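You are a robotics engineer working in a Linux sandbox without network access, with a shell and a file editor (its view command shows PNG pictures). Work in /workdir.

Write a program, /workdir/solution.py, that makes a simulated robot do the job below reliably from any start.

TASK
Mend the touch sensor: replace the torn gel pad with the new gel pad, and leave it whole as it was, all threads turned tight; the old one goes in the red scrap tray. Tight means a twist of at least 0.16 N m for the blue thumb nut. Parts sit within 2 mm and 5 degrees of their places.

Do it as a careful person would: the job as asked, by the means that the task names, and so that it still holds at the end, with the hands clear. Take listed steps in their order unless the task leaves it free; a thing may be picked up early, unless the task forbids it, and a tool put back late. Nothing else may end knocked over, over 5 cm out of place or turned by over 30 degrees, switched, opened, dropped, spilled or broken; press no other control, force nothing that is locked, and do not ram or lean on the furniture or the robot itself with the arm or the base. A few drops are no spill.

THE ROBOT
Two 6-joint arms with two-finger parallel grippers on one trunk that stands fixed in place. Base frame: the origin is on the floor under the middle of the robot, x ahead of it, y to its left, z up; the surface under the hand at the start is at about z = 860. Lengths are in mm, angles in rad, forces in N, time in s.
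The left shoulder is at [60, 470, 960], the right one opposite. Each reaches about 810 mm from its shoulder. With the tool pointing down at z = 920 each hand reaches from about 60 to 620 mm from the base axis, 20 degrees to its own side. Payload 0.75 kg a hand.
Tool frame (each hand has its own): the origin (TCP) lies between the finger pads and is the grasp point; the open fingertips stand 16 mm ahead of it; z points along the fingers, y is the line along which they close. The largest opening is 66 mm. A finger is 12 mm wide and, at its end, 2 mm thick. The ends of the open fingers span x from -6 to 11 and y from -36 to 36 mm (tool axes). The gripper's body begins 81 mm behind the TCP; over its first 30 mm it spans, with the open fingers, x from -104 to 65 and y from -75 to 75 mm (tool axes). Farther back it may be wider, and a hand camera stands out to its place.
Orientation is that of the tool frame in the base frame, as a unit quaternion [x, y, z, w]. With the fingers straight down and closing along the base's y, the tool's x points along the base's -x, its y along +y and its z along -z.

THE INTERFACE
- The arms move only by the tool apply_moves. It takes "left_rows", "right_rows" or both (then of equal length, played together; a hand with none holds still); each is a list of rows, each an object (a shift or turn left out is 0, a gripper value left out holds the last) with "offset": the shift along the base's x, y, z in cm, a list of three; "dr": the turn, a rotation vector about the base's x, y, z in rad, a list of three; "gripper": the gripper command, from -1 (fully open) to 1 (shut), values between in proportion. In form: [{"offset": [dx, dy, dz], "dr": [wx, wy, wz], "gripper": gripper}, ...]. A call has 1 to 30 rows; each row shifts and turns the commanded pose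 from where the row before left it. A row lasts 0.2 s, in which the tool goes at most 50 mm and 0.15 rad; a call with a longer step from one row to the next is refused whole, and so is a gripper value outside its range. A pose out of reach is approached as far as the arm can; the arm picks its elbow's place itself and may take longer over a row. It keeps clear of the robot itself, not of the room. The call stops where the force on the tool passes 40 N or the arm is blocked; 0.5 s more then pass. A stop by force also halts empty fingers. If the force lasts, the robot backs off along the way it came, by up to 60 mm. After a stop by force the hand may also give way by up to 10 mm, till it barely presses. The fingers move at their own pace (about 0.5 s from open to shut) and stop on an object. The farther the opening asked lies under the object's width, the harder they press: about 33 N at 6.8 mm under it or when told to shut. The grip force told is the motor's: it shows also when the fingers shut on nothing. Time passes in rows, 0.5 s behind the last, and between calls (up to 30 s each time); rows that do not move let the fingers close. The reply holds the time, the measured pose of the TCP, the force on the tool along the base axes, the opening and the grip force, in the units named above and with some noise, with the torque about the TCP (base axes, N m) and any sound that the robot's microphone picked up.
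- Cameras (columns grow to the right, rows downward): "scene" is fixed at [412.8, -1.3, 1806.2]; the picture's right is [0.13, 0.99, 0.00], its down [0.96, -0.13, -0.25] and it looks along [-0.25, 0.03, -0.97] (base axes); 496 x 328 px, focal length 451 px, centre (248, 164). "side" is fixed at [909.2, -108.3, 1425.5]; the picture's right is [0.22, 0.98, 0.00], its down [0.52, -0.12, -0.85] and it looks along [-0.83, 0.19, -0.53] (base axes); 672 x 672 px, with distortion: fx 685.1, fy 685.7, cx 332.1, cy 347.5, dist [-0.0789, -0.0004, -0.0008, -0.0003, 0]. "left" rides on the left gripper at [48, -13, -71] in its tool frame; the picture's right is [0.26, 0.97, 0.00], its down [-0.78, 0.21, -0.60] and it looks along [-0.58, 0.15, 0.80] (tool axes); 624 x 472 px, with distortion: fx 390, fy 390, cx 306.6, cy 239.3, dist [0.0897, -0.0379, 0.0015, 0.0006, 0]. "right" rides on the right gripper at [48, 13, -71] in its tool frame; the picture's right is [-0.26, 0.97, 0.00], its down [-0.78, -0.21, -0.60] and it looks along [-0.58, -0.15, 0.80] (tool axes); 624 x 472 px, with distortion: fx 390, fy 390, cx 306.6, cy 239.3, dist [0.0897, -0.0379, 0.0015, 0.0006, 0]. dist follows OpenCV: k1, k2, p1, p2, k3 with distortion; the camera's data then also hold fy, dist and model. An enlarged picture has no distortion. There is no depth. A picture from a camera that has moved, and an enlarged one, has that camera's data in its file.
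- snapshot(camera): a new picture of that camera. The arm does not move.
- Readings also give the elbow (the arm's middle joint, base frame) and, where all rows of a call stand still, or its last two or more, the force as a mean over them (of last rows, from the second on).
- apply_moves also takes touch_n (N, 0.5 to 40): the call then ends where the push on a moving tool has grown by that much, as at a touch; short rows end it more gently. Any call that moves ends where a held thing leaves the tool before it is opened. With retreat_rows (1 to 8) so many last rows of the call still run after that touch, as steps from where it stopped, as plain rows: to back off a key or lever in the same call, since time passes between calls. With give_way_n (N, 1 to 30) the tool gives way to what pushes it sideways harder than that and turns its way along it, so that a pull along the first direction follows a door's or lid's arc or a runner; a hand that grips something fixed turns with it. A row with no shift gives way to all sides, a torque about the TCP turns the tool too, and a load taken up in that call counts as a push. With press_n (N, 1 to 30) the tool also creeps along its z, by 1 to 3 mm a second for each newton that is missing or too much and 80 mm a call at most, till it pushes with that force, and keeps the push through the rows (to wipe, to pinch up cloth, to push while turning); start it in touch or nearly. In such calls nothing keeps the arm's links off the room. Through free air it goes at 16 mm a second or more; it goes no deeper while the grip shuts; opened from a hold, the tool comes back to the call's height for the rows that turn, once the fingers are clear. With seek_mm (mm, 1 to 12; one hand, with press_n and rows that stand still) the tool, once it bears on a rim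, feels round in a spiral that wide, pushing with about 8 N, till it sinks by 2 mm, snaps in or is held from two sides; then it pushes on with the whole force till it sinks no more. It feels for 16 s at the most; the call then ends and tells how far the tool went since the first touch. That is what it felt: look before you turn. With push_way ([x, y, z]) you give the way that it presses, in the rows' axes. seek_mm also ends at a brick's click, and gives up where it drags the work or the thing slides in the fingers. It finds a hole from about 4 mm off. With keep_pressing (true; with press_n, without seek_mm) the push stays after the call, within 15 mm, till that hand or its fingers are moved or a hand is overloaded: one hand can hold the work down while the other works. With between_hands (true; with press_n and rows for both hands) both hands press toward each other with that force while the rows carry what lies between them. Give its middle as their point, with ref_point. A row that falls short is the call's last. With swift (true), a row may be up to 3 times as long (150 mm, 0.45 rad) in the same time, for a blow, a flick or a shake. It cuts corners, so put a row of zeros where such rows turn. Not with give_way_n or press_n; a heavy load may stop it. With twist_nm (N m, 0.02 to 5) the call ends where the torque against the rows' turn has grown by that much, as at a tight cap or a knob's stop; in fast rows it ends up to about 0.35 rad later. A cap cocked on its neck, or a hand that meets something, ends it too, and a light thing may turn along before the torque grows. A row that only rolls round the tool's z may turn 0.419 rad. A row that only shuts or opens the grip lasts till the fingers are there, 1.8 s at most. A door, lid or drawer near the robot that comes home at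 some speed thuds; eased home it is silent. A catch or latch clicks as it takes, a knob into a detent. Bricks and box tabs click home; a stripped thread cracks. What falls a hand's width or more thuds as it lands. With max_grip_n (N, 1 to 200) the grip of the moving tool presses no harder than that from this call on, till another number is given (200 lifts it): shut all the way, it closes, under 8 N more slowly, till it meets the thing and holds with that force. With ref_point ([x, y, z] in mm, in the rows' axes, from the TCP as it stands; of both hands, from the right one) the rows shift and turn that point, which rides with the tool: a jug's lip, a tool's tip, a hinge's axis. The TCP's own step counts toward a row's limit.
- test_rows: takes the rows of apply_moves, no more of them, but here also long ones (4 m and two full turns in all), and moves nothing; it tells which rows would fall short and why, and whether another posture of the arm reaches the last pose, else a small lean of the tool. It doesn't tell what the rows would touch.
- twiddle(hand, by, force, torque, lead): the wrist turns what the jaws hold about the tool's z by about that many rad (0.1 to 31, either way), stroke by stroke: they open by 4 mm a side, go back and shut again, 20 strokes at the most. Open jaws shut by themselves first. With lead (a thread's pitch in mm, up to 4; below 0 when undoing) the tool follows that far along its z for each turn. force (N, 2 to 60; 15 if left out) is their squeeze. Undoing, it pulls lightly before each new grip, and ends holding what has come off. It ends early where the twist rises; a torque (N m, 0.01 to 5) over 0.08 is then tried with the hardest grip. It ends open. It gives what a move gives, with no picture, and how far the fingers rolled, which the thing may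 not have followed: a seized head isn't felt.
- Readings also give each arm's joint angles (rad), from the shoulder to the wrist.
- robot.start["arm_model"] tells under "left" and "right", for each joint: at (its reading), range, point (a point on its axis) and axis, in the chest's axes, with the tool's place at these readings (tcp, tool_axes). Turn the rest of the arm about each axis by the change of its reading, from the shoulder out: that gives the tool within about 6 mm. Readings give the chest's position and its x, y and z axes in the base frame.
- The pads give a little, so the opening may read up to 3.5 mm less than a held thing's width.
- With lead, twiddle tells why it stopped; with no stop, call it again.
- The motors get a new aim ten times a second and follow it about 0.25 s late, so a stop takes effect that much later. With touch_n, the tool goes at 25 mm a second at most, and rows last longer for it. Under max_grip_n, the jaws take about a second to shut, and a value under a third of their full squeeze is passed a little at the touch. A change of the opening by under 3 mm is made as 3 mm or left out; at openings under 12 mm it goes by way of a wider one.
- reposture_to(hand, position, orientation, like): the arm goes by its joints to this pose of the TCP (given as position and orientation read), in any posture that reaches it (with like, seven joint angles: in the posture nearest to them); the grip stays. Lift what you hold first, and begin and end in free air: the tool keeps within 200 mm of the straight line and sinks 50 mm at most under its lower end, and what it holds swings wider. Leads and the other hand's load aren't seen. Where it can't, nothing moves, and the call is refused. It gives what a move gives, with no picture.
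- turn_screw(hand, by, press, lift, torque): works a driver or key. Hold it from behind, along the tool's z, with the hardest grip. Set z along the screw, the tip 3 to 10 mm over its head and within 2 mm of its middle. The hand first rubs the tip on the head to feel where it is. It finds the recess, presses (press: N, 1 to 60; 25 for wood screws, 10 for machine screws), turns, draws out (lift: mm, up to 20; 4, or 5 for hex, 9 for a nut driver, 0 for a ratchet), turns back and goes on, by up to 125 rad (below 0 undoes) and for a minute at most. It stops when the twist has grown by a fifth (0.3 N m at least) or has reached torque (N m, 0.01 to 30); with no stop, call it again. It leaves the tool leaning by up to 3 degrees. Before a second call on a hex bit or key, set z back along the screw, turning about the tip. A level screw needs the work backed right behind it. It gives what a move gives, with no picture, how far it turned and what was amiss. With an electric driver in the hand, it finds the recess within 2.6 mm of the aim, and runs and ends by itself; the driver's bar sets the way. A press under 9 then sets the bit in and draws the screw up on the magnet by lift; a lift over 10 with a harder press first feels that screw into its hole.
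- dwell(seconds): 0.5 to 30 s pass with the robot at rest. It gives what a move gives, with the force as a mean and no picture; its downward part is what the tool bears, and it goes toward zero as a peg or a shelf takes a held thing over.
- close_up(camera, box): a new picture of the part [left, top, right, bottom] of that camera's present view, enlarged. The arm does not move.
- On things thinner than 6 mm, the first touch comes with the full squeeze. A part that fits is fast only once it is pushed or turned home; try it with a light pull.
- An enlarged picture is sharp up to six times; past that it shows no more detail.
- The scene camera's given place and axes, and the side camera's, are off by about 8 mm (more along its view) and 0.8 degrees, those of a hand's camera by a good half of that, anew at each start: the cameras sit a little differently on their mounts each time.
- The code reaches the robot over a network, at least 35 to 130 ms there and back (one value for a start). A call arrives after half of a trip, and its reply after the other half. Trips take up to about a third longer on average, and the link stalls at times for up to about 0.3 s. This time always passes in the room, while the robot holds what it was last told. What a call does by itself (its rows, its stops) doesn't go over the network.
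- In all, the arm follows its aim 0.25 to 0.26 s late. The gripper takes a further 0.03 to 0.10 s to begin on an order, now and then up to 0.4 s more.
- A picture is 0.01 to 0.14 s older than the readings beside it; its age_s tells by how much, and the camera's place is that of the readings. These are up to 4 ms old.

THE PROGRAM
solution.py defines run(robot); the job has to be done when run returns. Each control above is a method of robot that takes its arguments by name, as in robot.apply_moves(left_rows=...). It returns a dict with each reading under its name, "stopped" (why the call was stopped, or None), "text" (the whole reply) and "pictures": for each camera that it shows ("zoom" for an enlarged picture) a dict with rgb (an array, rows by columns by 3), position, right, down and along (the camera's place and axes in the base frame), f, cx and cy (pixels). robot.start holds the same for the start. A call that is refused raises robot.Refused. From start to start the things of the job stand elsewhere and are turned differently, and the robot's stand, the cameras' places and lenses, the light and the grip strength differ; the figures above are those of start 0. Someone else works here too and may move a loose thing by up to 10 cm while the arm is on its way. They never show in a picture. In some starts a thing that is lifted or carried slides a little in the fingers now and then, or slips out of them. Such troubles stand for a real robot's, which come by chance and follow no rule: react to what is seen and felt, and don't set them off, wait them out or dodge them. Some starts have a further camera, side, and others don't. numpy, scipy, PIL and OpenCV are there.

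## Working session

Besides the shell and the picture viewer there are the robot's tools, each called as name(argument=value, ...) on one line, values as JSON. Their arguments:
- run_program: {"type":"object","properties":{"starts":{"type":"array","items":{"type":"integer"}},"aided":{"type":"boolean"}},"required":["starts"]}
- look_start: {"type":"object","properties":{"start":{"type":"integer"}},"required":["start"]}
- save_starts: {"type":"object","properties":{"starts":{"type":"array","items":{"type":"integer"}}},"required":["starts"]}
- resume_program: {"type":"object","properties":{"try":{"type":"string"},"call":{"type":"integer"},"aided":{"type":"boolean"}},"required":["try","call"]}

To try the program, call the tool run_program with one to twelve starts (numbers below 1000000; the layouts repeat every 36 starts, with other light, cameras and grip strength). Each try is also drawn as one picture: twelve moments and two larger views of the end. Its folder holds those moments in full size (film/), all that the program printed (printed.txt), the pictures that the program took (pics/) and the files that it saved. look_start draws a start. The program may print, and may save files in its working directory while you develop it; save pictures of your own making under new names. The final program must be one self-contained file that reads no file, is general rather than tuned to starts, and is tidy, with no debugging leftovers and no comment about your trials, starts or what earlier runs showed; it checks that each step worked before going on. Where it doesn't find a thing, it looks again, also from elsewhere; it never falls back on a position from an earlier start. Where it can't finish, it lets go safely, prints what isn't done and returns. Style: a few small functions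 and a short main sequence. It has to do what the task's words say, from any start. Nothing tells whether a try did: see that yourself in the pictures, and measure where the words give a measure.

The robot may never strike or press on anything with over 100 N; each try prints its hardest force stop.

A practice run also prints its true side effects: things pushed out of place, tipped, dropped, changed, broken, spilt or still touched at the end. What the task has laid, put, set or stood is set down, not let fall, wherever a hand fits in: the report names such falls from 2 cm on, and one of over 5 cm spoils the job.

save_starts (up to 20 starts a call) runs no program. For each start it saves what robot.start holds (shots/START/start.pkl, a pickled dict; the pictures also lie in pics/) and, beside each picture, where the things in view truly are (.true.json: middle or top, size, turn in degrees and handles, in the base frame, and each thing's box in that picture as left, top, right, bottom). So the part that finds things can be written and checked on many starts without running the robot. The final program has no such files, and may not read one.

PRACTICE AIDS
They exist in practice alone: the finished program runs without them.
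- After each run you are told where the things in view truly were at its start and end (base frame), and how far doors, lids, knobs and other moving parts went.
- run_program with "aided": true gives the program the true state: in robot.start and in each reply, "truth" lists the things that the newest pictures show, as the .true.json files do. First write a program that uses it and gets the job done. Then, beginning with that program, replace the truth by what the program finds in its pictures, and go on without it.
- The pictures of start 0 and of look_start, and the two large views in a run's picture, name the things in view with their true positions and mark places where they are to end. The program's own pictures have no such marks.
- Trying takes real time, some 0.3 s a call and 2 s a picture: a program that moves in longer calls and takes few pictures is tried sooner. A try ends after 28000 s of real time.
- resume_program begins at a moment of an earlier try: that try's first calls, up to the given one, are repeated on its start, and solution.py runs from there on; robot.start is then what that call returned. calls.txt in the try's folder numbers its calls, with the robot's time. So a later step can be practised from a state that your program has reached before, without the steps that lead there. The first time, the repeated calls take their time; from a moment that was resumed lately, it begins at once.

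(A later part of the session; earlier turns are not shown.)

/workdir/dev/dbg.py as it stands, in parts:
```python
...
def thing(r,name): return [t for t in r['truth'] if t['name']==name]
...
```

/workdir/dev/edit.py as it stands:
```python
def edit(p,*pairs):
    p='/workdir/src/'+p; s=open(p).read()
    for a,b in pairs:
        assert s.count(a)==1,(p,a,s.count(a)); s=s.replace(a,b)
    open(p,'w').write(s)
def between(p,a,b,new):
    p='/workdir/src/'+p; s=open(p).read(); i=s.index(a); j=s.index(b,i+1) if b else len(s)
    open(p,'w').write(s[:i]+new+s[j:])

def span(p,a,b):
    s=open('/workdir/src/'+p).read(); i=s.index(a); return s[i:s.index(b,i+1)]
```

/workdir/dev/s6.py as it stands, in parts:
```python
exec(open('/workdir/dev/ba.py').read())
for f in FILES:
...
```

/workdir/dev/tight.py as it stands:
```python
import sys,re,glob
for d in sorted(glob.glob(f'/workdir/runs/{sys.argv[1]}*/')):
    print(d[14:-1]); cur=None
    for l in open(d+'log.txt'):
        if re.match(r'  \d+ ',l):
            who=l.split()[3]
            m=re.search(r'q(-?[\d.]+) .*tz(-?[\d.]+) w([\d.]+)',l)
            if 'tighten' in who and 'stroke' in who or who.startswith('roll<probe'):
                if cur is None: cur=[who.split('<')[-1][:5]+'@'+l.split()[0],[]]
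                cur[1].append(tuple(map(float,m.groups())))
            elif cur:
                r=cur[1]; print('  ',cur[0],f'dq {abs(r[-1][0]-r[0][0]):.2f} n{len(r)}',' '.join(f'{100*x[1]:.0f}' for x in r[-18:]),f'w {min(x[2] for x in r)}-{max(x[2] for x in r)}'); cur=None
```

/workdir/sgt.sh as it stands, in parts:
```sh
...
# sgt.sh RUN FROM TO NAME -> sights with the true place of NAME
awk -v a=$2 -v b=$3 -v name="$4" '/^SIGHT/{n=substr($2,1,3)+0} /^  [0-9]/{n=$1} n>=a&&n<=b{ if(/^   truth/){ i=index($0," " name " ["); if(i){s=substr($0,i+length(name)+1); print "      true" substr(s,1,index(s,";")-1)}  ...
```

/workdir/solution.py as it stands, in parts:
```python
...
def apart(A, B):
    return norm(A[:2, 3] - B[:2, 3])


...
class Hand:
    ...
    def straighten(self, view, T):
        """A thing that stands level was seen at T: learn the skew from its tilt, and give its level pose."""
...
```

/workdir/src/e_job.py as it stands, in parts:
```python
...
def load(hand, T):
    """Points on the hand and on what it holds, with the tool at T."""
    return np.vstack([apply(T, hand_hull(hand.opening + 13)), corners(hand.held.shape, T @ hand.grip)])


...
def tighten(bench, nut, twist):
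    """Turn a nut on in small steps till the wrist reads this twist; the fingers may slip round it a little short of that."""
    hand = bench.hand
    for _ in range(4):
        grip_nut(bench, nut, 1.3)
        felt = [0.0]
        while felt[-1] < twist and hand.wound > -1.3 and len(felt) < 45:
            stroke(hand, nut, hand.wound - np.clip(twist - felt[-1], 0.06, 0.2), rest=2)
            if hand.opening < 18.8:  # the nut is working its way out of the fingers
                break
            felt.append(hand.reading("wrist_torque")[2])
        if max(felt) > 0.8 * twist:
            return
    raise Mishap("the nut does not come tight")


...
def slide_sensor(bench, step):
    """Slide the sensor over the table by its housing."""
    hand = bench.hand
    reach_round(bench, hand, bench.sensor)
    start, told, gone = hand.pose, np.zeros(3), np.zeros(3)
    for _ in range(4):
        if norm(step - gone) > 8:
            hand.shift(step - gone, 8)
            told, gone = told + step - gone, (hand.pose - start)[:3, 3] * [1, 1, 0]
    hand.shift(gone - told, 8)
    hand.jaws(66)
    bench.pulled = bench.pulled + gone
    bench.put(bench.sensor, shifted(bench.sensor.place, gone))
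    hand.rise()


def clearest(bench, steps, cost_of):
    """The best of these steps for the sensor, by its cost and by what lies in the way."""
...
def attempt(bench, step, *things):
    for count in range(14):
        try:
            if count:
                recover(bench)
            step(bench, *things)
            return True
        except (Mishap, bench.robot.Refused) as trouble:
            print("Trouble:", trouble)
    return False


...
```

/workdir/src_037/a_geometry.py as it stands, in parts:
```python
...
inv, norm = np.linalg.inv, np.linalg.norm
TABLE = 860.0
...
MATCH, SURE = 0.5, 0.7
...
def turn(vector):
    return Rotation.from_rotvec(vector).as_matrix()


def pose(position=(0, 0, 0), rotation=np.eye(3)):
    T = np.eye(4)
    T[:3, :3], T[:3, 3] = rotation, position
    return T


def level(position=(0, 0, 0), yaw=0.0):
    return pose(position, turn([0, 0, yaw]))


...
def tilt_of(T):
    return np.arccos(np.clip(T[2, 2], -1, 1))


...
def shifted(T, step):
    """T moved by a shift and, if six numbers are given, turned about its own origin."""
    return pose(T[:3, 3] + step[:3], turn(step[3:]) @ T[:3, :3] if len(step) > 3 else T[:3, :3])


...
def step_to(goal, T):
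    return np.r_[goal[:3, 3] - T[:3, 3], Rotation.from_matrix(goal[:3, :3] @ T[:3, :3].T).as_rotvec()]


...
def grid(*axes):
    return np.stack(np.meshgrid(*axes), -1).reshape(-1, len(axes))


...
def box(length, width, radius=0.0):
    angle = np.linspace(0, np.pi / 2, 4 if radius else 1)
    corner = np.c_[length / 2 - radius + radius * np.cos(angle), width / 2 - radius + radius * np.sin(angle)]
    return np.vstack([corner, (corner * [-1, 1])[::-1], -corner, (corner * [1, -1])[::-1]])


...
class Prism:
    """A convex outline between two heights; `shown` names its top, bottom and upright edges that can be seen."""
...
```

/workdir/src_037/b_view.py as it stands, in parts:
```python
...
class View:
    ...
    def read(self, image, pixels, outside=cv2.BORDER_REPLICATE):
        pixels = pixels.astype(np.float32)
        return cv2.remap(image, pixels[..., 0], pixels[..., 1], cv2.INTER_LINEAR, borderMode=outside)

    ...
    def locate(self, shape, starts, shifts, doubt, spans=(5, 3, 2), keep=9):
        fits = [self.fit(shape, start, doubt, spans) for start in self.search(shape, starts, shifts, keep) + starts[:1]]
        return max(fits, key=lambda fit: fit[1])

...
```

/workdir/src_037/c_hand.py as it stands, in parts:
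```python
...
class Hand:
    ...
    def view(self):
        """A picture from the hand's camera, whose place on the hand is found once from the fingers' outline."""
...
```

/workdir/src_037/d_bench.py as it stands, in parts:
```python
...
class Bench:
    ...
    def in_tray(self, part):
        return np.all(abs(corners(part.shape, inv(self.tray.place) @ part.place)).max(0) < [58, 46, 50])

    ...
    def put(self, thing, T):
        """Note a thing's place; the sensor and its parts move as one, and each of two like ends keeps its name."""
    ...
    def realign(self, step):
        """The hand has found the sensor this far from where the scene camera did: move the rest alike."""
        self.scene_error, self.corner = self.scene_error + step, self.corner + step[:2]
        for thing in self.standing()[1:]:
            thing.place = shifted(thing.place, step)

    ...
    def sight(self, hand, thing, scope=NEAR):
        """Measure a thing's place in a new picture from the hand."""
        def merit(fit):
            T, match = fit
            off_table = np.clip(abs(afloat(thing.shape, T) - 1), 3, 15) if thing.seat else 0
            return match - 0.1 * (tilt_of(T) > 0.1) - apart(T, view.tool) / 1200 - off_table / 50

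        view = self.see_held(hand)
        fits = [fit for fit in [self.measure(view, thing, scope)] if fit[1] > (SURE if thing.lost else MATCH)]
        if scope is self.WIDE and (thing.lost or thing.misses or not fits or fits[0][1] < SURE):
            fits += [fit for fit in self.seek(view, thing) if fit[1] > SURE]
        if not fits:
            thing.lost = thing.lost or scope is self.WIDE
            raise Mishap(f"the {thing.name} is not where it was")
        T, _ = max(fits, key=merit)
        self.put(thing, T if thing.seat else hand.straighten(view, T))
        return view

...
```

```bash
cd /workdir; python3 dev/tight.py 038; for s in 233 230 222; do echo "--- $s"; grep -E "^(===|!!)|slide_sensor" runs/038_start$s/log.txt | sed -E 's/ r\[0. 0. 0.\] //; s/  +/ /g' | cut -c1-150 | grep -v "^=== STEP [1-6]"; grep -E "SIGHT.*_sensor" runs/038_start$s/log.txt | sed -E 's/.*SIGHT ([0-9]+)_sensor ([a-z_]+).* \[([-0-9. ]+yaw [-0-9.]+).*moved.*/\1 \3/' | awk 'NR%5==1' | tr '\n' ';'; echo; done
```

```text
038_start206
   tight@657 dq 1.05 n12 10 6 12 -5 15 11 16 14 21 21 19 27 w 19.9-21.1
   tight@681 dq 0.00 n1 22 w 20.3-20.3
   tight@692 dq 0.65 n8 25 26 17 1 31 25 30 34 w 19.9-21.1
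   tight@714 dq 0.18 n4 25 30 27 33 w 19.9-19.9
038_start208
   tight@672 dq 1.01 n13 13 6 15 0 14 15 16 15 17 18 19 19 22 w 19.8-21.1
   tight@695 dq 0.06 n2 21 23 w 20.2-20.2
   tight@708 dq 0.47 n5 -1 13 29 28 36 w 19.8-20.5
   tight@726 dq 0.38 n7 23 30 29 31 31 30 32 w 19.8-20.2
038_start210
   tight@646 dq 0.53 n8 12 11 18 13 16 18 21 22 w 20.1-20.1
   tight@665 dq 0.84 n14 14 15 13 19 18 14 17 20 17 19 20 19 20 22 w 19.8-19.8
   tight@691 dq 0.00 n1 40 w 20.5-20.5
   tight@707 dq 0.35 n5 10 29 31 30 35 w 19.8-19.8
038_start211
   tight@677 dq 1.13 n11 3 7 7 10 12 10 14 13 12 18 22 w 19.8-20.0
   tight@699 dq 0.81 n9 12 11 8 9 10 12 15 19 24 w 20.0-20.2
   tight@718 dq 0.00 n1 33 w 20.9-20.9
   tight@733 dq 0.47 n8 21 26 25 26 28 29 30 33 w 19.8-19.8
038_start212
   tight@663 dq 1.58 n17 4 7 10 10 13 11 15 15 13 15 20 21 16 17 12 1 22 w 19.8-21.1
   tight@691 dq 0.66 n8 11 9 4 14 21 19 18 23 w 19.8-21.1
   tight@709 dq 0.15 n2 14 34 w 19.8-19.8
   tight@725 dq 0.12 n3 25 27 34 w 19.8-19.8
038_start213
   tight@689 dq 1.20 n13 6 6 9 11 9 11 14 15 14 14 17 19 26 w 20.0-20.0
   tight@713 dq 0.66 n10 15 13 12 11 18 15 19 20 20 23 w 19.8-19.8
   tight@737 dq 0.57 n7 30 25 15 17 31 25 31 w 18.6-20.9
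   tight@758 dq 0.00 n1 32 w 19.8-19.8
038_start214
   tight@687 dq 1.09 n12 11 4 10 9 8 15 12 15 15 18 17 22 w 19.8-20.7
   tight@711 dq 0.29 n5 18 12 14 21 23 w 20.7-20.7
   tight@726 dq 0.52 n5 28 18 7 19 32 w 19.8-21.2
   tight@745 dq 0.49 n7 -6 22 27 26 29 30 33 w 19.8-20.0
038_start215
   tight@688 dq 0.64 n9 11 16 11 12 17 15 14 19 24 w 19.7-19.7
   tight@708 dq 0.33 n6 15 15 15 20 15 24 w 19.7-19.7
   tight@724 dq 0.06 n2 31 36 w 19.7-19.7
   tight@741 dq 0.86 n10 23 28 27 27 30 30 20 -2 15 32 w 19.7-21.1
038_start222
   tight@726 dq 0.78 n10 12 8 7 11 16 16 16 18 20 22 w 19.8-19.8
   tight@747 dq 1.02 n14 11 14 15 12 16 17 18 20 14 5 14 19 20 28 w 19.8-21.4
   tight@773 dq 0.07 n2 24 32 w 19.8-19.8
   tight@788 dq 0.39 n3 11 10 34 w 19.8-21.1
038_start224
   tight@751 dq 1.17 n14 7 7 9 9 11 11 19 18 15 21 19 21 20 22 w 19.8-20.2
   tight@775 dq 1.01 n13 9 11 6 14 12 16 14 14 18 18 17 18 23 w 19.8-19.8
   tight@800 dq 0.42 n4 24 17 1 35 w 19.8-21.1
   tight@817 dq 0.96 n12 23 13 11 24 27 25 27 30 29 31 29 35 w 19.8-21.1
038_start230
   tight@820 dq 0.90 n12 9 8 11 8 16 17 17 19 16 17 18 28 w 19.8-19.8
   tight@843 dq 0.49 n8 12 14 15 18 14 20 20 24 w 19.8-20.1
   tight@862 dq 0.22 n3 1 30 32 w 19.8-20.1
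   tight@879 dq 0.32 n6 22 27 27 31 31 35 w 20.8-20.8
038_start233
   tight@731 dq 1.26 n13 9 8 6 7 8 11 11 13 14 19 21 20 23 w 20.4-20.6
   tight@755 dq 0.27 n5 15 15 14 16 22 w 19.7-19.7
   tight@771 dq 0.73 n7 26 -3 16 24 27 17 -4 w 16.3-20.9
   tight@793 dq 0.20 n4 23 28 30 35 w 20.7-20.7
--- 233
=== STEP 0 find the things (call 0)
 19 t32 l jaws<reach_round<slide_sensor d[0 0 0] -> p[396.8 75.8 131. ] z[-0.6 -0. ] q-1.37 f[-4.1 4.5 -0.8] tz0.01 w66.0 g0.0 
SIGHT 021_sensor look_over<reach_round<slide_sensor m [0.96] [382.3 53.5 -0.3 yaw 142.0 tilt 0.0 0.0] moved [-0.3 0.1 0.1] skew [ 0.2 -0.3 0. ]
 22 t35 l jaws<reach_round<slide_sensor d[0 0 0] -> p[397.2 75.5 135.4] z[-0.5 -0.1] q-1.37 f[-5.3 6. -3.9] tz-0.01 w66.0 g0.0 
SIGHT 026_sensor reach_round<slide_sensor<pull_near m [0.99] [384.0 53.2 -0.2 yaw 141.9 tilt 0.0 0.0] moved [ 1.7 -0.3 0.1] skew [ 0.3 -0.6 0. ]
 27 t40 l glide<reach_round<slide_sensor d[ 0.1 0.3 -38.8] -> p[383.9 53.1 65.2] z[-0.8 0.6] q0.24 f[ 0.7 -2.2 2.1] tz0.02 w66.0 g0.0 
 28 t42 l glide<reach_round<slide_sensor d[ 0. 0. -18.7] -> p[384.1 52.8 48.1] z[-0.8 0.6] q0.24 f[ 0.6 -0.8 2.6] tz0.01 w66.0 g0.1 
 29 t42 l glide<reach_round<slide_sensor d[ -0.1 0.3 -10.1] -> p[383.9 53.4 38.5] z[-0.8 0.6] q0.24 f[ 1.1 -1.2 1.8] tz-0.02 w66.0 g0.1 
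 30 t43 l glide<reach_round<slide_sensor d[ 0. -0.2 -5.3] -> p[384.1 53.6 32.7] z[-0.7 0.5] q0.24 f[ 0.7 -1.8 1.8] tz0.04 w66.0 g0.1 
 31 t44 l glide<reach_round<slide_sensor d[-0.1 -0.3 -4. ] -> p[384.5 53. 28.9] z[-0.7 0.5] q0.24 f[ 1.1 -0.7 2.1] tz-0.01 w66.0 g0.1 
 32 t45 l reach_round<slide_sensor<pull_near d[0. 0. 2.] -> p[384.3 53.4 28.4] z[-0.8 0.6] q0.24 f[ 0. -0.2 1.8] tz0.02 w66.0 g0.1 
 34 t48 l slide_sensor<pull_near<undo d[-66. 18. 0.] -> p[343.2 80.3 28.2] z[0.1 0.1] q0.35 f[15.2 -9.9 3. ] tz0.27 w43.9 g33.2 
 35 t50 l slide_sensor<pull_near<undo d[-24.5 -8.5 0. ] -> p[330.6 81. 28. ] z[0.3 0.7] q0.40 f[15.7 -3.1 4.7] tz0.25 w43.9 g33.1 
 36 t51 l slide_sensor<pull_near<undo d[-11.9 -9.2 0. ] -> p[310.5 68.8 28.1] z[0.4 1.1] q0.42 f[3.2 3.9 0.2] tz0.14 w43.9 g33.1 
 37 t52 l slide_sensor<pull_near<undo d[8.2 3. 0. ] -> p[298.5 61.7 27.9] z[0.2 0.9] q0.42 f[-0.2 3.9 0. ] tz0.21 w43.9 g33.1 
 38 t53 l slide_sensor<pull_near<undo d[8. 4.6 0. ] -> p[298.7 61.8 27.9] z[-0.2 0.8] q0.41 f[-1.3 1.2 0.4] tz0.35 w43.9 g33.1 
 39 t54 l jaws<slide_sensor<pull_near d[0 0 0] -> p[297.7 62.7 27.4] z[-0.8 0.9] q0.37 f[0. 1.5 1. ] tz0.01 w65.8 g0.0 
 40 t56 l move<rise<slide_sensor d[ 0. 0. 103.6] r[ 0.7 0.5 -0.1] -> p[298.6 61.8 117.4] z[-1.9 2.7] q0.37 f[ 0.3 -0.4 -2.9] tz0.00 w65.8 g0.1 
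=== STEP 7 screw the nuts on tight (call 447)
=== STEP 8 put the sensor back (call 800)
 801 t1013 l jaws<reach_round<slide_sensor d[0 0 0] -> p[259.3 101.4 101. ] z[-2. 2.5] q0.89 f[ 0.3 0. -2.5] tz-0.05 w65.7 g0.1 
SIGHT 805_sensor look_over<reach_round<slide_sensor m [0.84] [288.8 72.0 -0.6 yaw 137.8 tilt 0.0 0.0] moved [-2.6 0.5 -1.9] skew [0.1 0. 0. ]
 806 t1019 l jaws<reach_round<slide_sensor d[0 0 0] -> p[307.1 91.7 136.7] z[-0.9 2.2] q-1.30 f[-2.8 4.9 -2.3] tz0.02 w65.7 g0.1 
SIGHT 810_sensor reach_round<slide_sensor<push_back m [0.82] [290.6 72.2 -0.4 yaw 137.3 tilt 0.0 0.0] moved [1.8 0.2 0.2] skew [ 0.4 -0.2 0. ]
 811 t1024 l glide<reach_round<slide_sensor d[ 1.8 0.4 -36.5] -> p[289.8 72.1 64.6] z[-1. 1.5] q0.32 f[ 0.3 -0.2 2. ] tz0.05 w65.7 g0.1 
 812 t1026 l glide<reach_round<slide_sensor d[ 0.6 0.1 -18.5] -> p[289.8 72.9 45.7] z[-1. 1.5] q0.32 f[ 0.8 -1.2 2.4] tz0.04 w65.7 g0.2 
 813 t1026 l glide<reach_round<slide_sensor d[ 0.6 -0.5 -9. ] -> p[290.3 72. 37.3] z[-1. 1.5] q0.32 f[-0.4 -1.1 3.1] tz0.05 w65.7 g0.0 
 814 t1027 l glide<reach_round<slide_sensor d[ 0.2 0.1 -4.8] -> p[290.5 71.9 31.9] z[-1.1 1.5] q0.32 f[ 0.1 -0.7 1.3] tz0.01 w65.7 g0.1 
 815 t1028 l glide<reach_round<slide_sensor d[ 0.1 0.2 -3.9] -> p[290.8 71.8 28.4] z[-1.1 1.5] q0.32 f[ 0. -0.9 2. ] tz0.01 w65.7 g0.0 
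 816 t1029 l reach_round<slide_sensor<push_back d[0. 0. 2.] -> p[290.8 71.9 28.2] z[-1.1 1.5] q0.32 f[0. 0.4 0.7] tz0.04 w65.7 g0.2 
 818 t1032 l slide_sensor<push_back<attempt d[51.7 -4.7 0. ] -> p[312.4 58. 26.4] z[-2.8 2.4] q0.24 f[-17. 10.9 6.8] tz0.02 w44.0 g32.5 
 819 t1034 l slide_sensor<push_back<attempt d[30.2 10. 0. ] -> p[338.8 58.3 26.4] z[-2.4 1.3] q0.20 f[-15.4 4.9 2.6] tz0.24 w43.8 g32.9 
 820 t1034 l slide_sensor<push_back<attempt d[3.8 9.7 0. ] -> p[338.8 58.5 26.4] z[-2.3 1. ] q0.20 f[ -6.2 -12.2 8.1] tz0.38 w43.8 g32.5 
 821 t1036 l slide_sensor<push_back<attempt d[3.8 9.5 0. ] -> p[340.1 62.4 26.5] z[-2.3 0.5] q0.14 f[ -4.7 -16.6 7. ] tz0.08 w43.9 g33.3 
 822 t1038 l slide_sensor<push_back<attempt d[-40.4 -34.6 0. ] -> p[339.8 62.3 26.5] z[-1.3 1. ] q0.17 f[-1.7 2.5 0.8] tz-0.57 w43.9 g33.0 
 823 t1038 l jaws<slide_sensor<push_back d[0 0 0] -> p[340.1 62.7 26.3] z[-1.1 1.3] q0.24 f[-1.3 0.3 0. ] tz0.02 w65.9 g0.1 
 824 t1040 l move<rise<slide_sensor d[ 0. 0. 104.7] r[1.4 1. 0.4] -> p[340.4 63.3 121. ] z[-2.6 3.8] q0.24 f[-1.7 2.8 -2.8] tz0.04 w65.9 g0.1 
!! The sensor is mended.
=== END (call 824)
008 382.6 53.7 -0.6 yaw 142.0;047 297.0 62.3 0.3 yaw 144.6;104 297.7 66.1 -1.7 yaw 148.1;167 297.3 68.2 -0.1 yaw 148.0;232 295.5 69.0 -1.7 yaw 147.0;306 295.7 65.8 -0.1 yaw 146.1;424 293.1 65.7 0.3 yaw 146.1;471 294.0 66.6 0.8 yaw 145.9;517 296.1 68.7 -0.7 yaw 147.3;547 290.1 68.1 -0.2 yaw 141.2;610 289.4 70.9 -0.3 yaw 141.2;675 288.0 71.1 0.2 yaw 142.0;748 288.3 71.2 -0.5 yaw 142.2;805 288.8 72.0 -0.6 yaw 137.8;
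--- 230
=== STEP 0 find the things (call 0)
 19 t33 r jaws<reach_round<slide_sensor d[0 0 0] -> p[383.8 -56.9 130.4] z[-0.1 0.1] q1.29 f[-4.7 -8.2 -2.6] tz0.02 w66.0 g0.0 
SIGHT 021_sensor look_over<reach_round<slide_sensor m [0.98] [406.0 -63.7 -0.4 yaw 68.2 tilt 0.0 0.0] moved [ 0.3 -0.2 -0.2] skew [-0.5 0. 0. ]
 22 t36 r jaws<reach_round<slide_sensor d[0 0 0] -> p[381.5 -56.3 131.5] z[-0.2 0. ] q1.29 f[2.8 3.9 1.9] tz0.03 w66.0 g0.1 
SIGHT 026_sensor reach_round<slide_sensor<pull_near m [0.99] [405.4 -62.5 -0.6 yaw 68.2 tilt 0.0 0.0] moved [-0.6 1.2 -0.2] skew [-0.1 -0.3 -0. ]
 27 t41 r glide<reach_round<slide_sensor d[ -0.3 0.8 -38.6] -> p[404.5 -64.5 59.2] z[-1.1 -0.5] q-0.33 f[3. 4.2 2.3] tz-0.01 w66.0 g0.0 
 28 t42 r glide<reach_round<slide_sensor d[ 0.6 1.4 -15.9] -> p[405.6 -62.8 50.3] z[-0.6 0.1] q-0.33 f[0.1 1. 2.1] tz-0.02 w66.0 g0.1 
 29 t43 r glide<reach_round<slide_sensor d[ -0.2 0.2 -11.5] -> p[404.7 -62.6 38.3] z[-0.6 0. ] q-0.33 f[1. 1. 1.8] tz-0.02 w66.0 g0.1 
 30 t44 r glide<reach_round<slide_sensor d[ 0.5 0.1 -5.5] -> p[405.1 -62.2 33.6] z[-0.6 0. ] q-0.33 f[1.4 0.8 1.7] tz0.01 w66.0 g0.1 
 31 t45 r glide<reach_round<slide_sensor d[ 0.2 -0.2 -4. ] -> p[404.7 -62.4 29.7] z[-0.6 0. ] q-0.33 f[0.8 0.9 1.8] tz0.00 w66.0 g0.1 
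 32 t46 r glide<reach_round<slide_sensor d[ 0.5 -0.1 -2.3] -> p[405.1 -62.3 26.6] z[-0.6 0. ] q-0.33 f[1.4 1.2 1.7] tz-0.01 w66.0 g0.0 
 33 t46 r reach_round<slide_sensor<pull_near d[0. 0. 2.] -> p[404.6 -62.6 25.9] z[-0.7 -0. ] q-0.33 f[-2.6 -3. 0. ] tz0.00 w66.0 g0.1 
 35 t50 r slide_sensor<pull_near<undo d[-30. -66. 0.] -> p[ 371.1 -112.8 25.4] z[-0.2 1.3] q-0.39 f[ 7.9 14.4 2.9] tz0.14 w43.9 g33.0 
 36 t52 r slide_sensor<pull_near<undo d[ 4.7 -16.9 0. ] -> p[ 367.1 -124.2 25.4] z[-0.7 0.9] q-0.43 f[ 5.9 15.6 2. ] tz0.25 w43.9 g33.1 
 37 t52 r slide_sensor<pull_near<undo d[ 8.7 -5.5 0. ] -> p[ 368.2 -127.7 25.4] z[-1.1 0.7] q-0.45 f[-3.9 7.4 0.2] tz0.25 w43.9 g32.6 
 38 t54 r slide_sensor<pull_near<undo d[-21. 24.4 0. ] -> p[ 367.3 -128. 25.4] z[-1.1 -0.2] q-0.42 f[-3.6 -5.6 0.2] tz0.44 w43.9 g32.7 
 39 t55 r jaws<slide_sensor<pull_near d[0 0 0] -> p[ 367.5 -128. 25.4] z[-1.1 -0.2] q-0.36 f[-4.1 -3.9 -0.9] tz-0.02 w66.0 g0.0 
 40 t57 r move<rise<slide_sensor d[ 0. 0. 105.6] r[-0.5 0.8 0. ] -> p[ 369.1 -124.4 118.6] z[-2.7 -1.9] q-0.36 f[ 1.1 0.3 -2.8] tz0.03 w66.0 g0.1 
=== STEP 7 screw the nuts on tight (call 497)
!! Trouble: the nut has slid in the fingers
=== STEP 8 put the sensor back (call 888)
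 889 t1116 r jaws<reach_round<slide_sensor d[0 0 0] -> p[362.9 -95.7 107.2] z[-1.8 -2.4] q-0.75 f[-1.1 0.2 0.2] tz-0.01 w66.0 g0.1 
SIGHT 893_sensor look_over<reach_round<slide_sensor m [0.7] [356.7 -140.6 1.0 yaw 76.5 tilt 0.0 0.0] moved [ 3. -1.7 0.8] skew [-1.4 -0.2 0. ]
 894 t1121 r jaws<reach_round<slide_sensor d[0 0 0] -> p[ 328.9 -132.7 132.5] z[-2.9 -1. ] q1.11 f[3.2 5.4 0.2] tz-0.01 w66.0 g0.0 
SIGHT 898_sensor reach_round<slide_sensor<push_back m [0.73] [356.0 -139.3 0.5 yaw 76.5 tilt 0.0 0.0] moved [-0.7 1.3 -0.5] skew [-0.8 -0.5 0. ]
 899 t1127 r glide<reach_round<slide_sensor d[ -1.5 -0.6 -38.9] -> p[ 356.8 -139.8 66.5] z[-2. -0.7] q-0.51 f[0. 0.9 2.3] tz0.02 w66.0 g0.0 
 900 t1128 r glide<reach_round<slide_sensor d[ -0.6 0.4 -19. ] -> p[ 356.9 -139.8 48.3] z[-2. -0.7] q-0.51 f[0.5 0.1 1.5] tz0.01 w66.0 g0.1 
 901 t1129 r glide<reach_round<slide_sensor d[-0.6 0.4 -9.9] -> p[ 356.1 -140.3 38. ] z[-2. -0.7] q-0.51 f[0.6 1.3 2.6] tz-0.01 w66.0 g0.1 
 902 t1130 r glide<reach_round<slide_sensor d[-0.1 0.7 -4.8] -> p[ 356.4 -139.8 33.6] z[-2. -0.7] q-0.51 f[ 0.1 -0.9 1.8] tz-0.03 w66.0 g0.0 
 903 t1130 r glide<reach_round<slide_sensor d[-0.3 0.4 -4. ] -> p[ 357. -139.5 30. ] z[-2. -0.7] q-0.51 f[1.2 0.9 2.2] tz-0.01 w66.0 g0.0 
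 904 t1131 r glide<reach_round<slide_sensor d[-0.7 0.2 -0.5] -> p[ 356. -138.9 29.6] z[-2. -0.7] q-0.51 f[1.2 0.5 1.5] tz0.03 w66.0 g0.0 
 905 t1132 r reach_round<slide_sensor<push_back d[0. 0. 2.] -> p[ 355.9 -139.1 28.8] z[-2. -0.7] q-0.51 f[-1.1 -1.7 -0.1] tz0.02 w66.0 g0.2 
 907 t1136 r slide_sensor<push_back<attempt d[30.1 51.2 0. ] -> p[386.7 -97.2 28.3] z[-2.9 -1.8] q-0.47 f[-11.2 -15.8 4.5] tz-0.12 w44.2 g33.0 
 908 t1137 r slide_sensor<push_back<attempt d[-0.6 9.1 0. ] -> p[389.2 -92.4 28. ] z[-3. -2.] q-0.45 f[-12.6 -17.6 6.8] tz-0.18 w44.2 g32.8 
 909 t1138 r slide_sensor<push_back<attempt d[ 3.7 -13.4 0. ] -> p[389.1 -92.4 28. ] z[-2.3 -0.7] q-0.45 f[4.1 3. 9.2] tz-0.36 w43.9 g32.7 
 910 t1140 r jaws<slide_sensor<push_back d[0 0 0] -> p[389.5 -92. 27.9] z[-2.1 -0.6] q-0.45 f[1.9 1.7 1.5] tz-0.01 w66.0 g0.0 
 911 t1142 r move<rise<slide_sensor d[ 0. 0. 103.1] r[-1.4 0.9 -2.5] -> p[387.2 -92.3 125.8] z[-3.9 -2.7] q-0.45 f[-3. -3.4 -2.3] tz0.02 w66.0 g0.1 
!! The sensor is mended.
=== END (call 911)
008 406.4 -63.7 0.0 yaw 68.2;047 369.3 -125.7 0.3 yaw 71.9;113 368.5 -125.4 -0.5 yaw 72.5;215 362.4 -125.1 -0.1 yaw 72.8;271 356.4 -128.0 -0.6 yaw 80.8;345 356.2 -128.4 0.5 yaw 81.6;441 355.7 -128.7 0.6 yaw 81.4;518 359.8 -128.5 2.0 yaw 81.3;564 360.1 -132.5 2.1 yaw 78.0;632 356.7 -135.4 1.0 yaw 78.8;674 358.4 -134.7 0.0 yaw 78.2;740 355.2 -137.2 1.4 yaw 77.4;799 358.6 -138.6 0.3 yaw 76.4;872 353.7 -139.2 0.6 yaw 77.1;
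--- 222
=== STEP 0 find the things (call 0)
 16 t29 r jaws<reach_round<slide_sensor d[0 0 0] -> p[368.6 -52.2 130.6] z[-1.8 0.5] q0.55 f[-4.9 -6.1 -2.9] tz0.01 w66.0 g0.0 
SIGHT 018_sensor look_over<reach_round<slide_sensor m [0.96] [390.1 -43.7 0.6 yaw 111.3 tilt 0.0 0.0] moved [ 0. -0.3 0.3] skew [-1.7 -0. -0. ]
 19 t32 r jaws<reach_round<slide_sensor d[0 0 0] -> p[367. -52.6 133.4] z[-1.9 0.2] q0.56 f[-3.9 -4.5 -2.5] tz0.05 w66.0 g0.1 
SIGHT 023_sensor reach_round<slide_sensor<pull_near m [0.97] [389.6 -44.2 1.1 yaw 111.2 tilt 0.0 0.0] moved [-0.5 -0.4 0.5] skew [-1.7 0.4 0. ]
 24 t38 r glide<reach_round<slide_sensor d[ -0.2 -0.5 -35.5] -> p[391.6 -44.2 66.2] z[-1.4 1.5] q-1.05 f[1.3 1.5 1.5] tz0.03 w66.0 g0.0 
 25 t39 r glide<reach_round<slide_sensor d[ -1.4 0. -18.5] -> p[390.8 -44.2 49. ] z[-1.2 1.7] q-1.05 f[0.9 0.8 0.6] tz0.00 w66.0 g0.1 
 26 t40 r glide<reach_round<slide_sensor d[-0.8 0. -9.9] -> p[389.5 -45.2 37.4] z[-1.3 1.6] q-1.05 f[1.3 1.3 2.1] tz0.04 w66.0 g0.0 
 27 t41 r glide<reach_round<slide_sensor d[ 0.1 0.7 -4.1] -> p[389.9 -44.7 34.3] z[-1.2 1.7] q-1.05 f[0.4 1.1 1.8] tz0.00 w66.0 g0.1 
 28 t42 r glide<reach_round<slide_sensor d[-0.2 0.4 -4. ] -> p[389.9 -44.7 30. ] z[-1.2 1.7] q-1.05 f[1. 1.3 2.1] tz0.01 w66.0 g0.0 
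 29 t43 r reach_round<slide_sensor<pull_near d[0. 0. 2.] -> p[389.6 -45.1 29.3] z[-1.3 1.5] q-1.05 f[-3. -3.7 -0.5] tz0.01 w66.0 g0.1 
 31 t46 r slide_sensor<pull_near<undo d[-24. -42. 0.] -> p[366. -78.2 29.1] z[-0.9 2.5] q-1.06 f[ 9.2 15.9 4. ] tz-0.16 w43.9 g33.2 
 32 t48 r slide_sensor<pull_near<undo d[-0.1 -8.9 0. ] -> p[361.9 -85.3 29. ] z[-1.1 2.4] q-1.06 f[ 8.6 16.1 2.4] tz-0.15 w43.9 g32.7 
 33 t48 r slide_sensor<pull_near<undo d[-3.9 10.7 0. ] -> p[361.1 -86.2 29. ] z[-1.3 1.8] q-1.06 f[-0.4 -1.7 -5.7] tz-0.09 w43.9 g33.5 
 34 t50 r jaws<slide_sensor<pull_near d[0 0 0] -> p[361.1 -86.2 29. ] z[-1.3 1.7] q-1.06 f[-0.6 -0.1 -0.6] tz-0.02 w65.7 g0.1 
 35 t52 r move<rise<slide_sensor d[ 0. 0. 102.] r[-0.2 0.6 0.2] -> p[360. -84.7 118.3] z[-2.9 -0.1] q-1.05 f[-1.1 -1. -2.4] tz-0.02 w65.7 g0.1 
=== STEP 7 screw the nuts on tight (call 441)
=== STEP 8 put the sensor back (call 794)
 795 t1056 r jaws<reach_round<slide_sensor d[0 0 0] -> p[339.2 -51.8 114.9] z[-2.7 -1. ] q-0.71 f[-0.5 1. 1.9] tz-0.01 w65.7 g0.1 
SIGHT 798_sensor look_over<reach_round<slide_sensor m [0.64, 0.66] [352.4 -95.3 1.1 yaw 103.8 tilt 0.0 0.0] moved [ 2.9 0.1 -0.5] skew [-2.6 -0.4 -0. 
 799 t1062 r jaws<reach_round<slide_sensor d[0 0 0] -> p[ 326.8 -101. 131.9] z[-3.9 -0.1] q0.67 f[4.4 5.8 2.8] tz0.01 w65.7 g0.1 
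SIGHT 803_sensor reach_round<slide_sensor<push_back m [0.7] [351.4 -95.6 0.8 yaw 103.8 tilt 0.0 0.0] moved [-1.1 -0.3 -0.4] skew [-2.3 0. 0. ]
 804 t1067 r glide<reach_round<slide_sensor d[ -1.8 -1.6 -37.3] -> p[352.5 -95. 67.1] z[-2.7 -0.3] q-0.93 f[0.4 0. 1. ] tz-0.05 w65.7 g0.0 
 805 t1069 r glide<reach_round<slide_sensor d[ -0.8 -0.4 -19.2] -> p[351.8 -95.9 47.8] z[-2.7 -0.3] q-0.93 f[0.1 0.6 2. ] tz0.00 w65.7 g0.0 
 806 t1070 r glide<reach_round<slide_sensor d[-0.3 0.2 -9.5] -> p[351.3 -96.4 38.4] z[-2.7 -0.3] q-0.93 f[0.4 1. 1.2] tz0.02 w65.7 g0.1 
 807 t1070 r glide<reach_round<slide_sensor d[ 0. 0.6 -4.8] -> p[351.3 -96.2 33.1] z[-2.7 -0.3] q-0.93 f[-0.4 0.3 0.8] tz0.02 w65.7 g0.1 
 808 t1071 r glide<reach_round<slide_sensor d[ 0. 0.4 -4. ] -> p[350.6 -95.8 29.7] z[-2.7 -0.3] q-0.93 f[ 1.3 -0.1 1.7] tz0.02 w65.7 g0.1 
 809 t1072 r reach_round<slide_sensor<push_back d[0. 0. 2.] -> p[350.2 -96.1 29.1] z[-2.9 -0.6] q-0.93 f[-3.1 -4.1 0.4] tz0.04 w65.7 g0.1 
 811 t1075 r slide_sensor<push_back<attempt d[22.4 32.2 0. ] -> p[372. -69. 28.9] z[-3.6 -1.5] q-0.90 f[-12. -15.7 6.6] tz-0.15 w44.2 g32.5 
 812 t1076 r slide_sensor<push_back<attempt d[-1.1 -4.9 0. ] -> p[371.8 -69.2 28.6] z[-3.4 -1.3] q-0.90 f[-3.4 -3.4 10.5] tz-0.32 w44.2 g33.0 
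 813 t1078 r jaws<slide_sensor<push_back d[0 0 0] -> p[372.9 -67.6 25.6] z[-2.9 -0.8] q-0.92 f[1.1 2.3 0.6] tz0.02 w66.0 g0.1 
 814 t1080 r move<rise<slide_sensor d[ 0. 0. 105.4] r[-2.1 0.6 0.2] -> p[370.7 -69. 133.2] z[-3.7 -2.5] q-0.91 f[-5.2 -7.2 -3.1] tz0.00 w66.0 g0.1 
!! The sensor is mended.
=== END (call 814)
007 390.3 -43.9 0.4 yaw 111.3;042 361.5 -83.7 0.1 yaw 111.9;103 362.0 -83.9 1.0 yaw 111.4;165 359.9 -85.1 0.7 yaw 111.9;222 359.5 -85.1 0.1 yaw 112.4;294 358.7 -85.0 0.8 yaw 112.3;397 359.2 -84.0 0.9 yaw 112.4;461 360.7 -82.7 0.7 yaw 112.4;504 354.6 -92.7 0.9 yaw 102.5;541 351.0 -92.6 0.2 yaw 103.6;593 351.2 -92.8 0.5 yaw 104.4;655 349.1 -94.2 0.1 yaw 104.8;719 351.5 -94.9 0.7 yaw 103.8;794 349.5 -95.4 1.6 yaw 104.2;
```

```bash
cd /workdir && ls runs/038_start211/*new_pad*.jpg runs/038_start213/*new_pad*.jpg; cat tile.py; python3 - <<'EOF'
import pickle,glob,cv2,numpy as np
ims=[]
for r in ('211','213','215','206'):
    f=sorted(glob.glob(f'/workdir/runs/038_start{r}/*new_pad.pkl'))[-1]
    d=pickle.load(open(f,'rb')); T=d['fits'][-1]['T']
    p=np.linalg.inv(d['place'])@np.r_[T[:3,3]+[0,0,13],1]; u,v=(p[:2]/p[2]*d['focal']+d['centre']).astype(int)
    im=d['rgb'][max(v-90,0):v+90,max(u-100,0):u+100,::-1]; ims.append(cv2.resize(im,(500,450),interpolation=cv2.INTER_CUBIC))
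cv2.imwrite('/workdir/t.png',np.vstack([np.hstack(ims[:2]),np.hstack(ims[2:])]))
EOF
```

```text
runs/038_start211/316_new_pad.jpg
runs/038_start211/321_new_pad.jpg
runs/038_start213/314_new_pad.jpg
runs/038_start213/319_new_pad.jpg
import sys,cv2,numpy as np
def tile(files,out,cols=2,w=624,h=472):
    ims=[]
    for f in files:
        im=cv2.imread(f) if isinstance(f,str) else f
        s=min(w/im.shape[1],h/im.shape[0]); im=cv2.resize(im,None,fx=s,fy=s,interpolation=cv2.INTER_AREA if s<1 else cv2.INTER_CUBIC)
        c=np.zeros((h,w,3),np.uint8); c[:im.shape[0],:im.shape[1]]=im[:h,:w]
        if isinstance(f,str): cv2.putText(c,f.split('/')[-1][:-4],(4,16),0,0.5,(0,255,255),1)
        ims.append(c)
    while len(ims)%cols: ims.append(np.zeros((h,w,3),np.uint8))
    cv2.imwrite(out,np.vstack([np.hstack(ims[i:i+cols]) for i in range(0,len(ims),cols)]))
if __name__=='__main__':
    cols=int(sys.argv[1]); w=int(sys.argv[2])
    tile(sys.argv[3:],'/workdir/t.png',cols,w,int(w*472/624))
```

View /workdir/t.png

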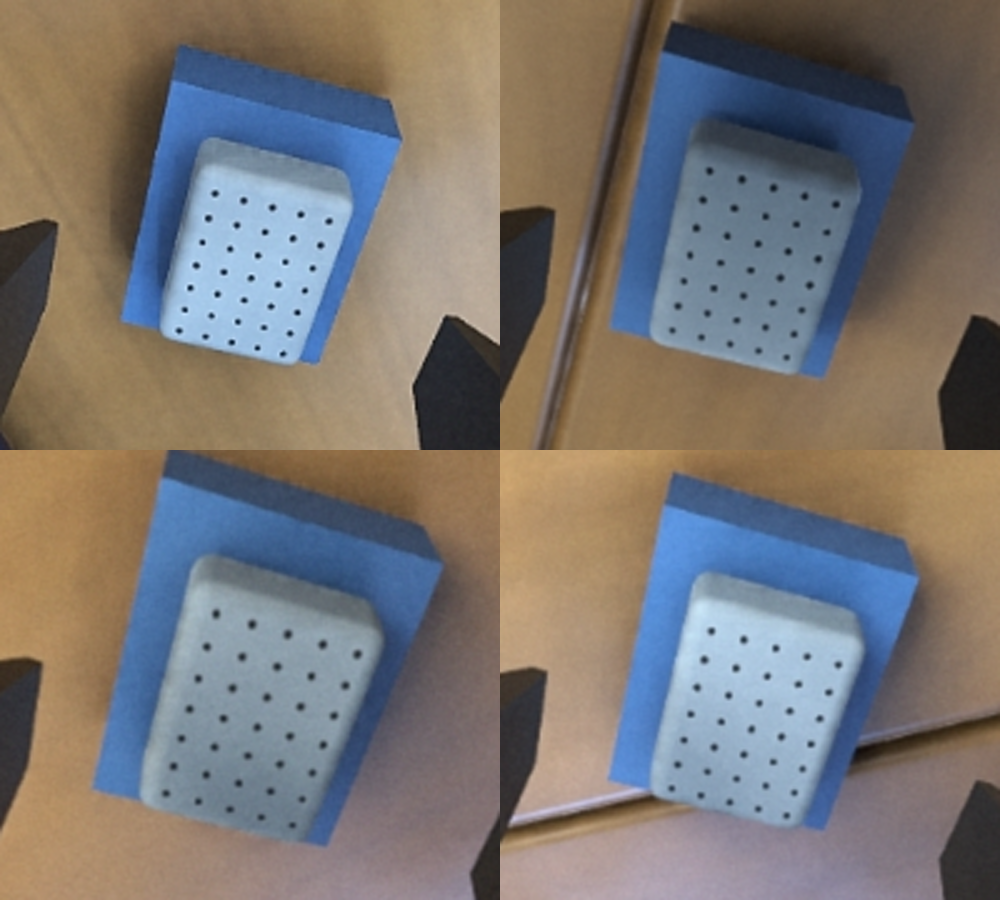

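```bash
cd /workdir && cp -r src src_038 && cat > /tmp/e.py <<'EOF'
import sys; sys.path.insert(0,'/workdir/dev')
from edit import *
edit('e_job.py',
('''    """Turn a nut on in small steps till the wrist reads this twist; the fingers may slip round it a little short of that."""
    hand = bench.hand
    for _ in range(4):
''','''    """Turn a nut on in small steps till the wrist reads this twist, or nearly so if the fingers keep slipping round it."""
    hand = bench.hand
    for share in (0.97, 0.92, 0.86, 0.8, 0.8):
'''),
('if max(felt) > 0.8 * twist:','if max(felt) > share * twist:'),
('''    bench.pulled = bench.pulled + gone
    bench.put(bench.sensor, shifted(bench.sensor.place, gone))
''','''    bench.origin = bench.origin - gone * (norm(gone) > bench.NUDGE)
    bench.put(bench.sensor, shifted(bench.sensor.place, gone))
'''),
)
EOF
grep -n "pulled\|\.home" src/*.py
```

```text
src/d_bench.py:37:        self.hand, self.home, self.blocked = None, None, []
src/d_bench.py:39:        self.corner, self.scene_error, self.pulled = np.array([100.0, -800.0]), np.zeros(3), np.zeros(3)
src/e_job.py:219:    creep = (nut.place[:3, 3] - apply(bench.home, nut.rest)) * [1, 1, 0]
src/e_job.py:334:    bench.pulled = bench.pulled + gone
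src/e_job.py:373:    bench.home = sensor.place
src/e_job.py:377:    if norm(bench.pulled) > 25:
src/e_job.py:378:        steps = [-part * bench.pulled for part in (0.8, 0.6, 0.4, 0.2)]
```

```bash
cd /workdir && cat > /tmp/e.py <<'EOF'
import sys; sys.path.insert(0,'/workdir/dev')
from edit import *
edit('e_job.py',
('''    """Turn a nut on in small steps till the wrist reads this twist; the fingers may slip round it a little short of that."""
    hand = bench.hand
    for _ in range(4):
''','''    """Turn a nut on in small steps till the wrist reads this twist, or nearly so if the fingers keep slipping round it."""
    hand = bench.hand
    for share in (0.97, 0.92, 0.86, 0.8, 0.8):
'''),
('if max(felt) > 0.8 * twist:','if max(felt) > share * twist:'),
('bench.pulled = bench.pulled + gone','bench.drift = bench.drift + gone'),
('''    if norm(bench.pulled) > 25:
        steps = [-part * bench.pulled for part in (0.8, 0.6, 0.4, 0.2)]
        slide_sensor(bench, clearest(bench, steps, lambda step: -norm(step) / 20))
''','''    """Slide the sensor back if the work has taken it far from its place."""
    if norm(bench.drift) > 25:
        steps = [-part * bench.drift for part in (0.9, 0.75, 0.6, 0.4, 0.2)]
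        slide_sensor(bench, clearest(bench, steps, lambda step: (norm(step + bench.drift) / 15) ** 2))
'''))
edit('d_bench.py',
('self.scene_error, self.pulled =','self.scene_error, self.drift ='),
('''        self.scene_error, self.corner = self.scene_error + step, self.corner + step[:2]
''','''        self.scene_error, self.corner, self.drift = self.scene_error + step, self.corner + step[:2], np.zeros(3)
'''),
('''        self.put(thing, T if thing.seat else hand.straighten(view, T))
''','''        T = T if thing.seat else hand.straighten(view, T)
        if thing is self.sensor and apart(T, thing.place) < 25:  # a longer way is not the robot's doing
            self.drift = self.drift + (T - thing.place)[:3, 3] * [1, 1, 0]
        self.put(thing, T)
'''))
EOF
python3 /tmp/e.py && grep -n "pulled" src/*.py; ./build.sh final; awk 'length>125' solution.py | wc -l; awk '{ if (length>m) m=length } END {print m}' solution.py; python3 -m pyflakes solution.py 2>&1 | head
```

```text
1229 solution.py
2
127
python3.13: No module named pyflakes
```

```bash
cd /workdir && awk 'length>120 {print FILENAME": "FNR": "length": "$0}' src/*.py
```

```text
src/a_geometry.py: 165: 122:     poses = [place @ level(yaw=np.pi * k / 20) @ pose(rotation=turn(tip)) @ middle for k in range(40 if any(tip) else 20)]
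src/a_geometry.py: 189: 123: PAD = [Prism(box(36.1, 30.1), 1.5, 15.8), Prism(box(25.5, 19.9, 2), 15.8, 25.8, "tu"), Prism(box(33.6, 27.6), 0, 1.5, "b")]
src/a_geometry.py: 193: 121: TIPS = [(np.pi / 2, 0, 0), (0, np.pi / 2, 0), (0, 2, 0), (np.pi, 0, 0)]  # how a small part comes to rest if it tips over
src/b_view.py: 135: 121:         return shifted(start, change), np.sum((abs(offset) < 1) & (trust > 0.3)) / max(len(points), 50 + 0.1 * len(seen))
src/b_view.py: 142: 121:         """Locate a shape that may lie any way up, at these heights on the line of sight to its middle or around them."""
src/d_bench.py: 6: 122:     """`face` is the colours, size and height of the face that it is known by; the fingertips go `hold` above its foot."""
src/d_bench.py: 42: 122:         return [thing for thing in self.things if not thing.fitted and all(hand.held is not thing for hand in self.hands)]
src/d_bench.py: 109: 124:         fresh = np.isnan(self.clutter) & (cv2.erode(view.read(view.free, pixels, cv2.BORDER_CONSTANT), np.ones((5, 5))) > 0)
src/d_bench.py: 139: 126:             starts = [view.tool @ pose(hand.grip[:3, 3], turn([0, pitch, 0]) @ hand.grip[:3, :3]) for pitch in (0, -0.2, 0.2)]
src/d_bench.py: 198: 127:         T, free = view.locate(part.shape, [part.place], grid([-1, 1], [-1, 1], np.arange(0, 16, 1.5)), np.repeat([3, 0.05], 3))
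src/d_bench.py: 199: 121:         if free < MATCH or (free > seated + 0.15 and norm(step_to(T, part.place)[:3]) > (4 if part in self.nuts else 2)):
src/e_job.py: 90: 123:     """The tool's pose that sets the held thing down at a position: upright if the tool can lean so far, else on a face."""
src/e_job.py: 158: 125:         if hand.held is not part and tilt_of(part.place) < 0.1 and part.place[2, 3] < TABLE + 10 and not bench.in_tray(part):
src/e_job.py: 293: 123:     """Turn a nut on in small steps till the wrist reads this twist, or nearly so if the fingers keep slipping round it."""
```

```bash
cd /workdir && cat > /tmp/e.py <<'EOF'
import sys; sys.path.insert(0,'/workdir/dev')
from edit import *
edit('a_geometry.py',
('''    poses = [place @ level(yaw=np.pi * k / 20) @ pose(rotation=turn(tip)) @ middle for k in range(40 if any(tip) else 20)]
''','''    yaws = np.pi / 20 * np.arange(40 if any(tip) else 20)
    poses = [place @ level(yaw=yaw) @ pose(rotation=turn(tip)) @ middle for yaw in yaws]
'''),
('''15.8, 25.8, "tu"), Prism(box(33.6''','''15.8, 25.8, "tu"),
       Prism(box(33.6'''),
('# how a small part comes to rest if it tips over','# how a small part lies if it tips over'))
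edit('b_view.py',
('''        return shifted(start, change), np.sum((abs(offset) < 1) & (trust > 0.3)) / max(len(points), 50 + 0.1 * len(seen))
''','''        matched = np.sum((abs(offset) < 1) & (trust > 0.3))
        return shifted(start, change), matched / max(len(points), 50 + 0.1 * len(seen))
'''),
('at these heights on the line of sight to its middle or around them.','at or around these heights on the line of sight to its middle.'))
edit('d_bench.py',
('''"""`face` is the colours, size and height of the face that it is known by; the fingertips go `hold` above its foot."""''',
 '''"""It is known by the colours, size and height of its `face`; the fingertips go `hold` above its foot."""'''),
('''        return [thing for thing in self.things if not thing.fitted and all(hand.held is not thing for hand in self.hands)]
''','''        held = [hand.held for hand in self.hands]
        return [thing for thing in self.things if not thing.fitted and thing not in held]
'''),
('''        fresh = np.isnan(self.clutter) & (cv2.erode(view.read(view.free, pixels, cv2.BORDER_CONSTANT), np.ones((5, 5))) > 0)
''','''        shown = cv2.erode(view.read(view.free, pixels, cv2.BORDER_CONSTANT), np.ones((5, 5))) > 0
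        fresh = shown & np.isnan(self.clutter)
'''),
('''            starts = [view.tool @ pose(hand.grip[:3, 3], turn([0, pitch, 0]) @ hand.grip[:3, :3]) for pitch in (0, -0.2, 0.2)]
''','''            starts = [view.tool @ shifted(hand.grip, [0, 0, 0, 0, pitch, 0]) for pitch in (0, -0.2, 0.2)]
'''),
('''        T, free = view.locate(part.shape, [part.place], grid([-1, 1], [-1, 1], np.arange(0, 16, 1.5)), np.repeat([3, 0.05], 3))
        if free < MATCH or (free > seated + 0.15 and norm(step_to(T, part.place)[:3]) > (4 if part in self.nuts else 2)):
''','''        lifts = grid([-1, 1], [-1, 1], np.arange(0, 16, 1.5))
        T, free = view.locate(part.shape, [part.place], lifts, np.repeat([3, 0.05], 3))
        astray = norm(step_to(T, part.place)[:3]) > (4 if part in self.nuts else 2)
        if free < MATCH or (free > seated + 0.15 and astray):
'''))
edit('e_job.py',
('''"""The tool's pose that sets the held thing down at a position: upright if the tool can lean so far, else on a face."""''',
 '''"""The tool's pose that sets the held thing down: upright if the tool can lean so far, else on a face."""'''),
('''        if hand.held is not part and tilt_of(part.place) < 0.1 and part.place[2, 3] < TABLE + 10 and not bench.in_tray(part):
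''','''        stands = tilt_of(part.place) < 0.1 and part.place[2, 3] < TABLE + 10 and not bench.in_tray(part)
        if stands and hand.held is not part:
'''),
('''"""Turn a nut on in small steps till the wrist reads this twist, or nearly so if the fingers keep slipping round it."""''',
 '''"""Turn a nut on in small steps till the wrist reads this twist, or nearly so if the fingers keep slipping."""'''),
('except (Mishap, bench.robot.Refused) as trouble:','except (Mishap, bench.robot.Refused, cv2.error) as trouble:'))
EOF
python3 /tmp/e.py && awk 'length>120 {print FILENAME": "FNR": "length": "$0}' src/*.py; ./build.sh None None
```

```text
1354 solution.py
```

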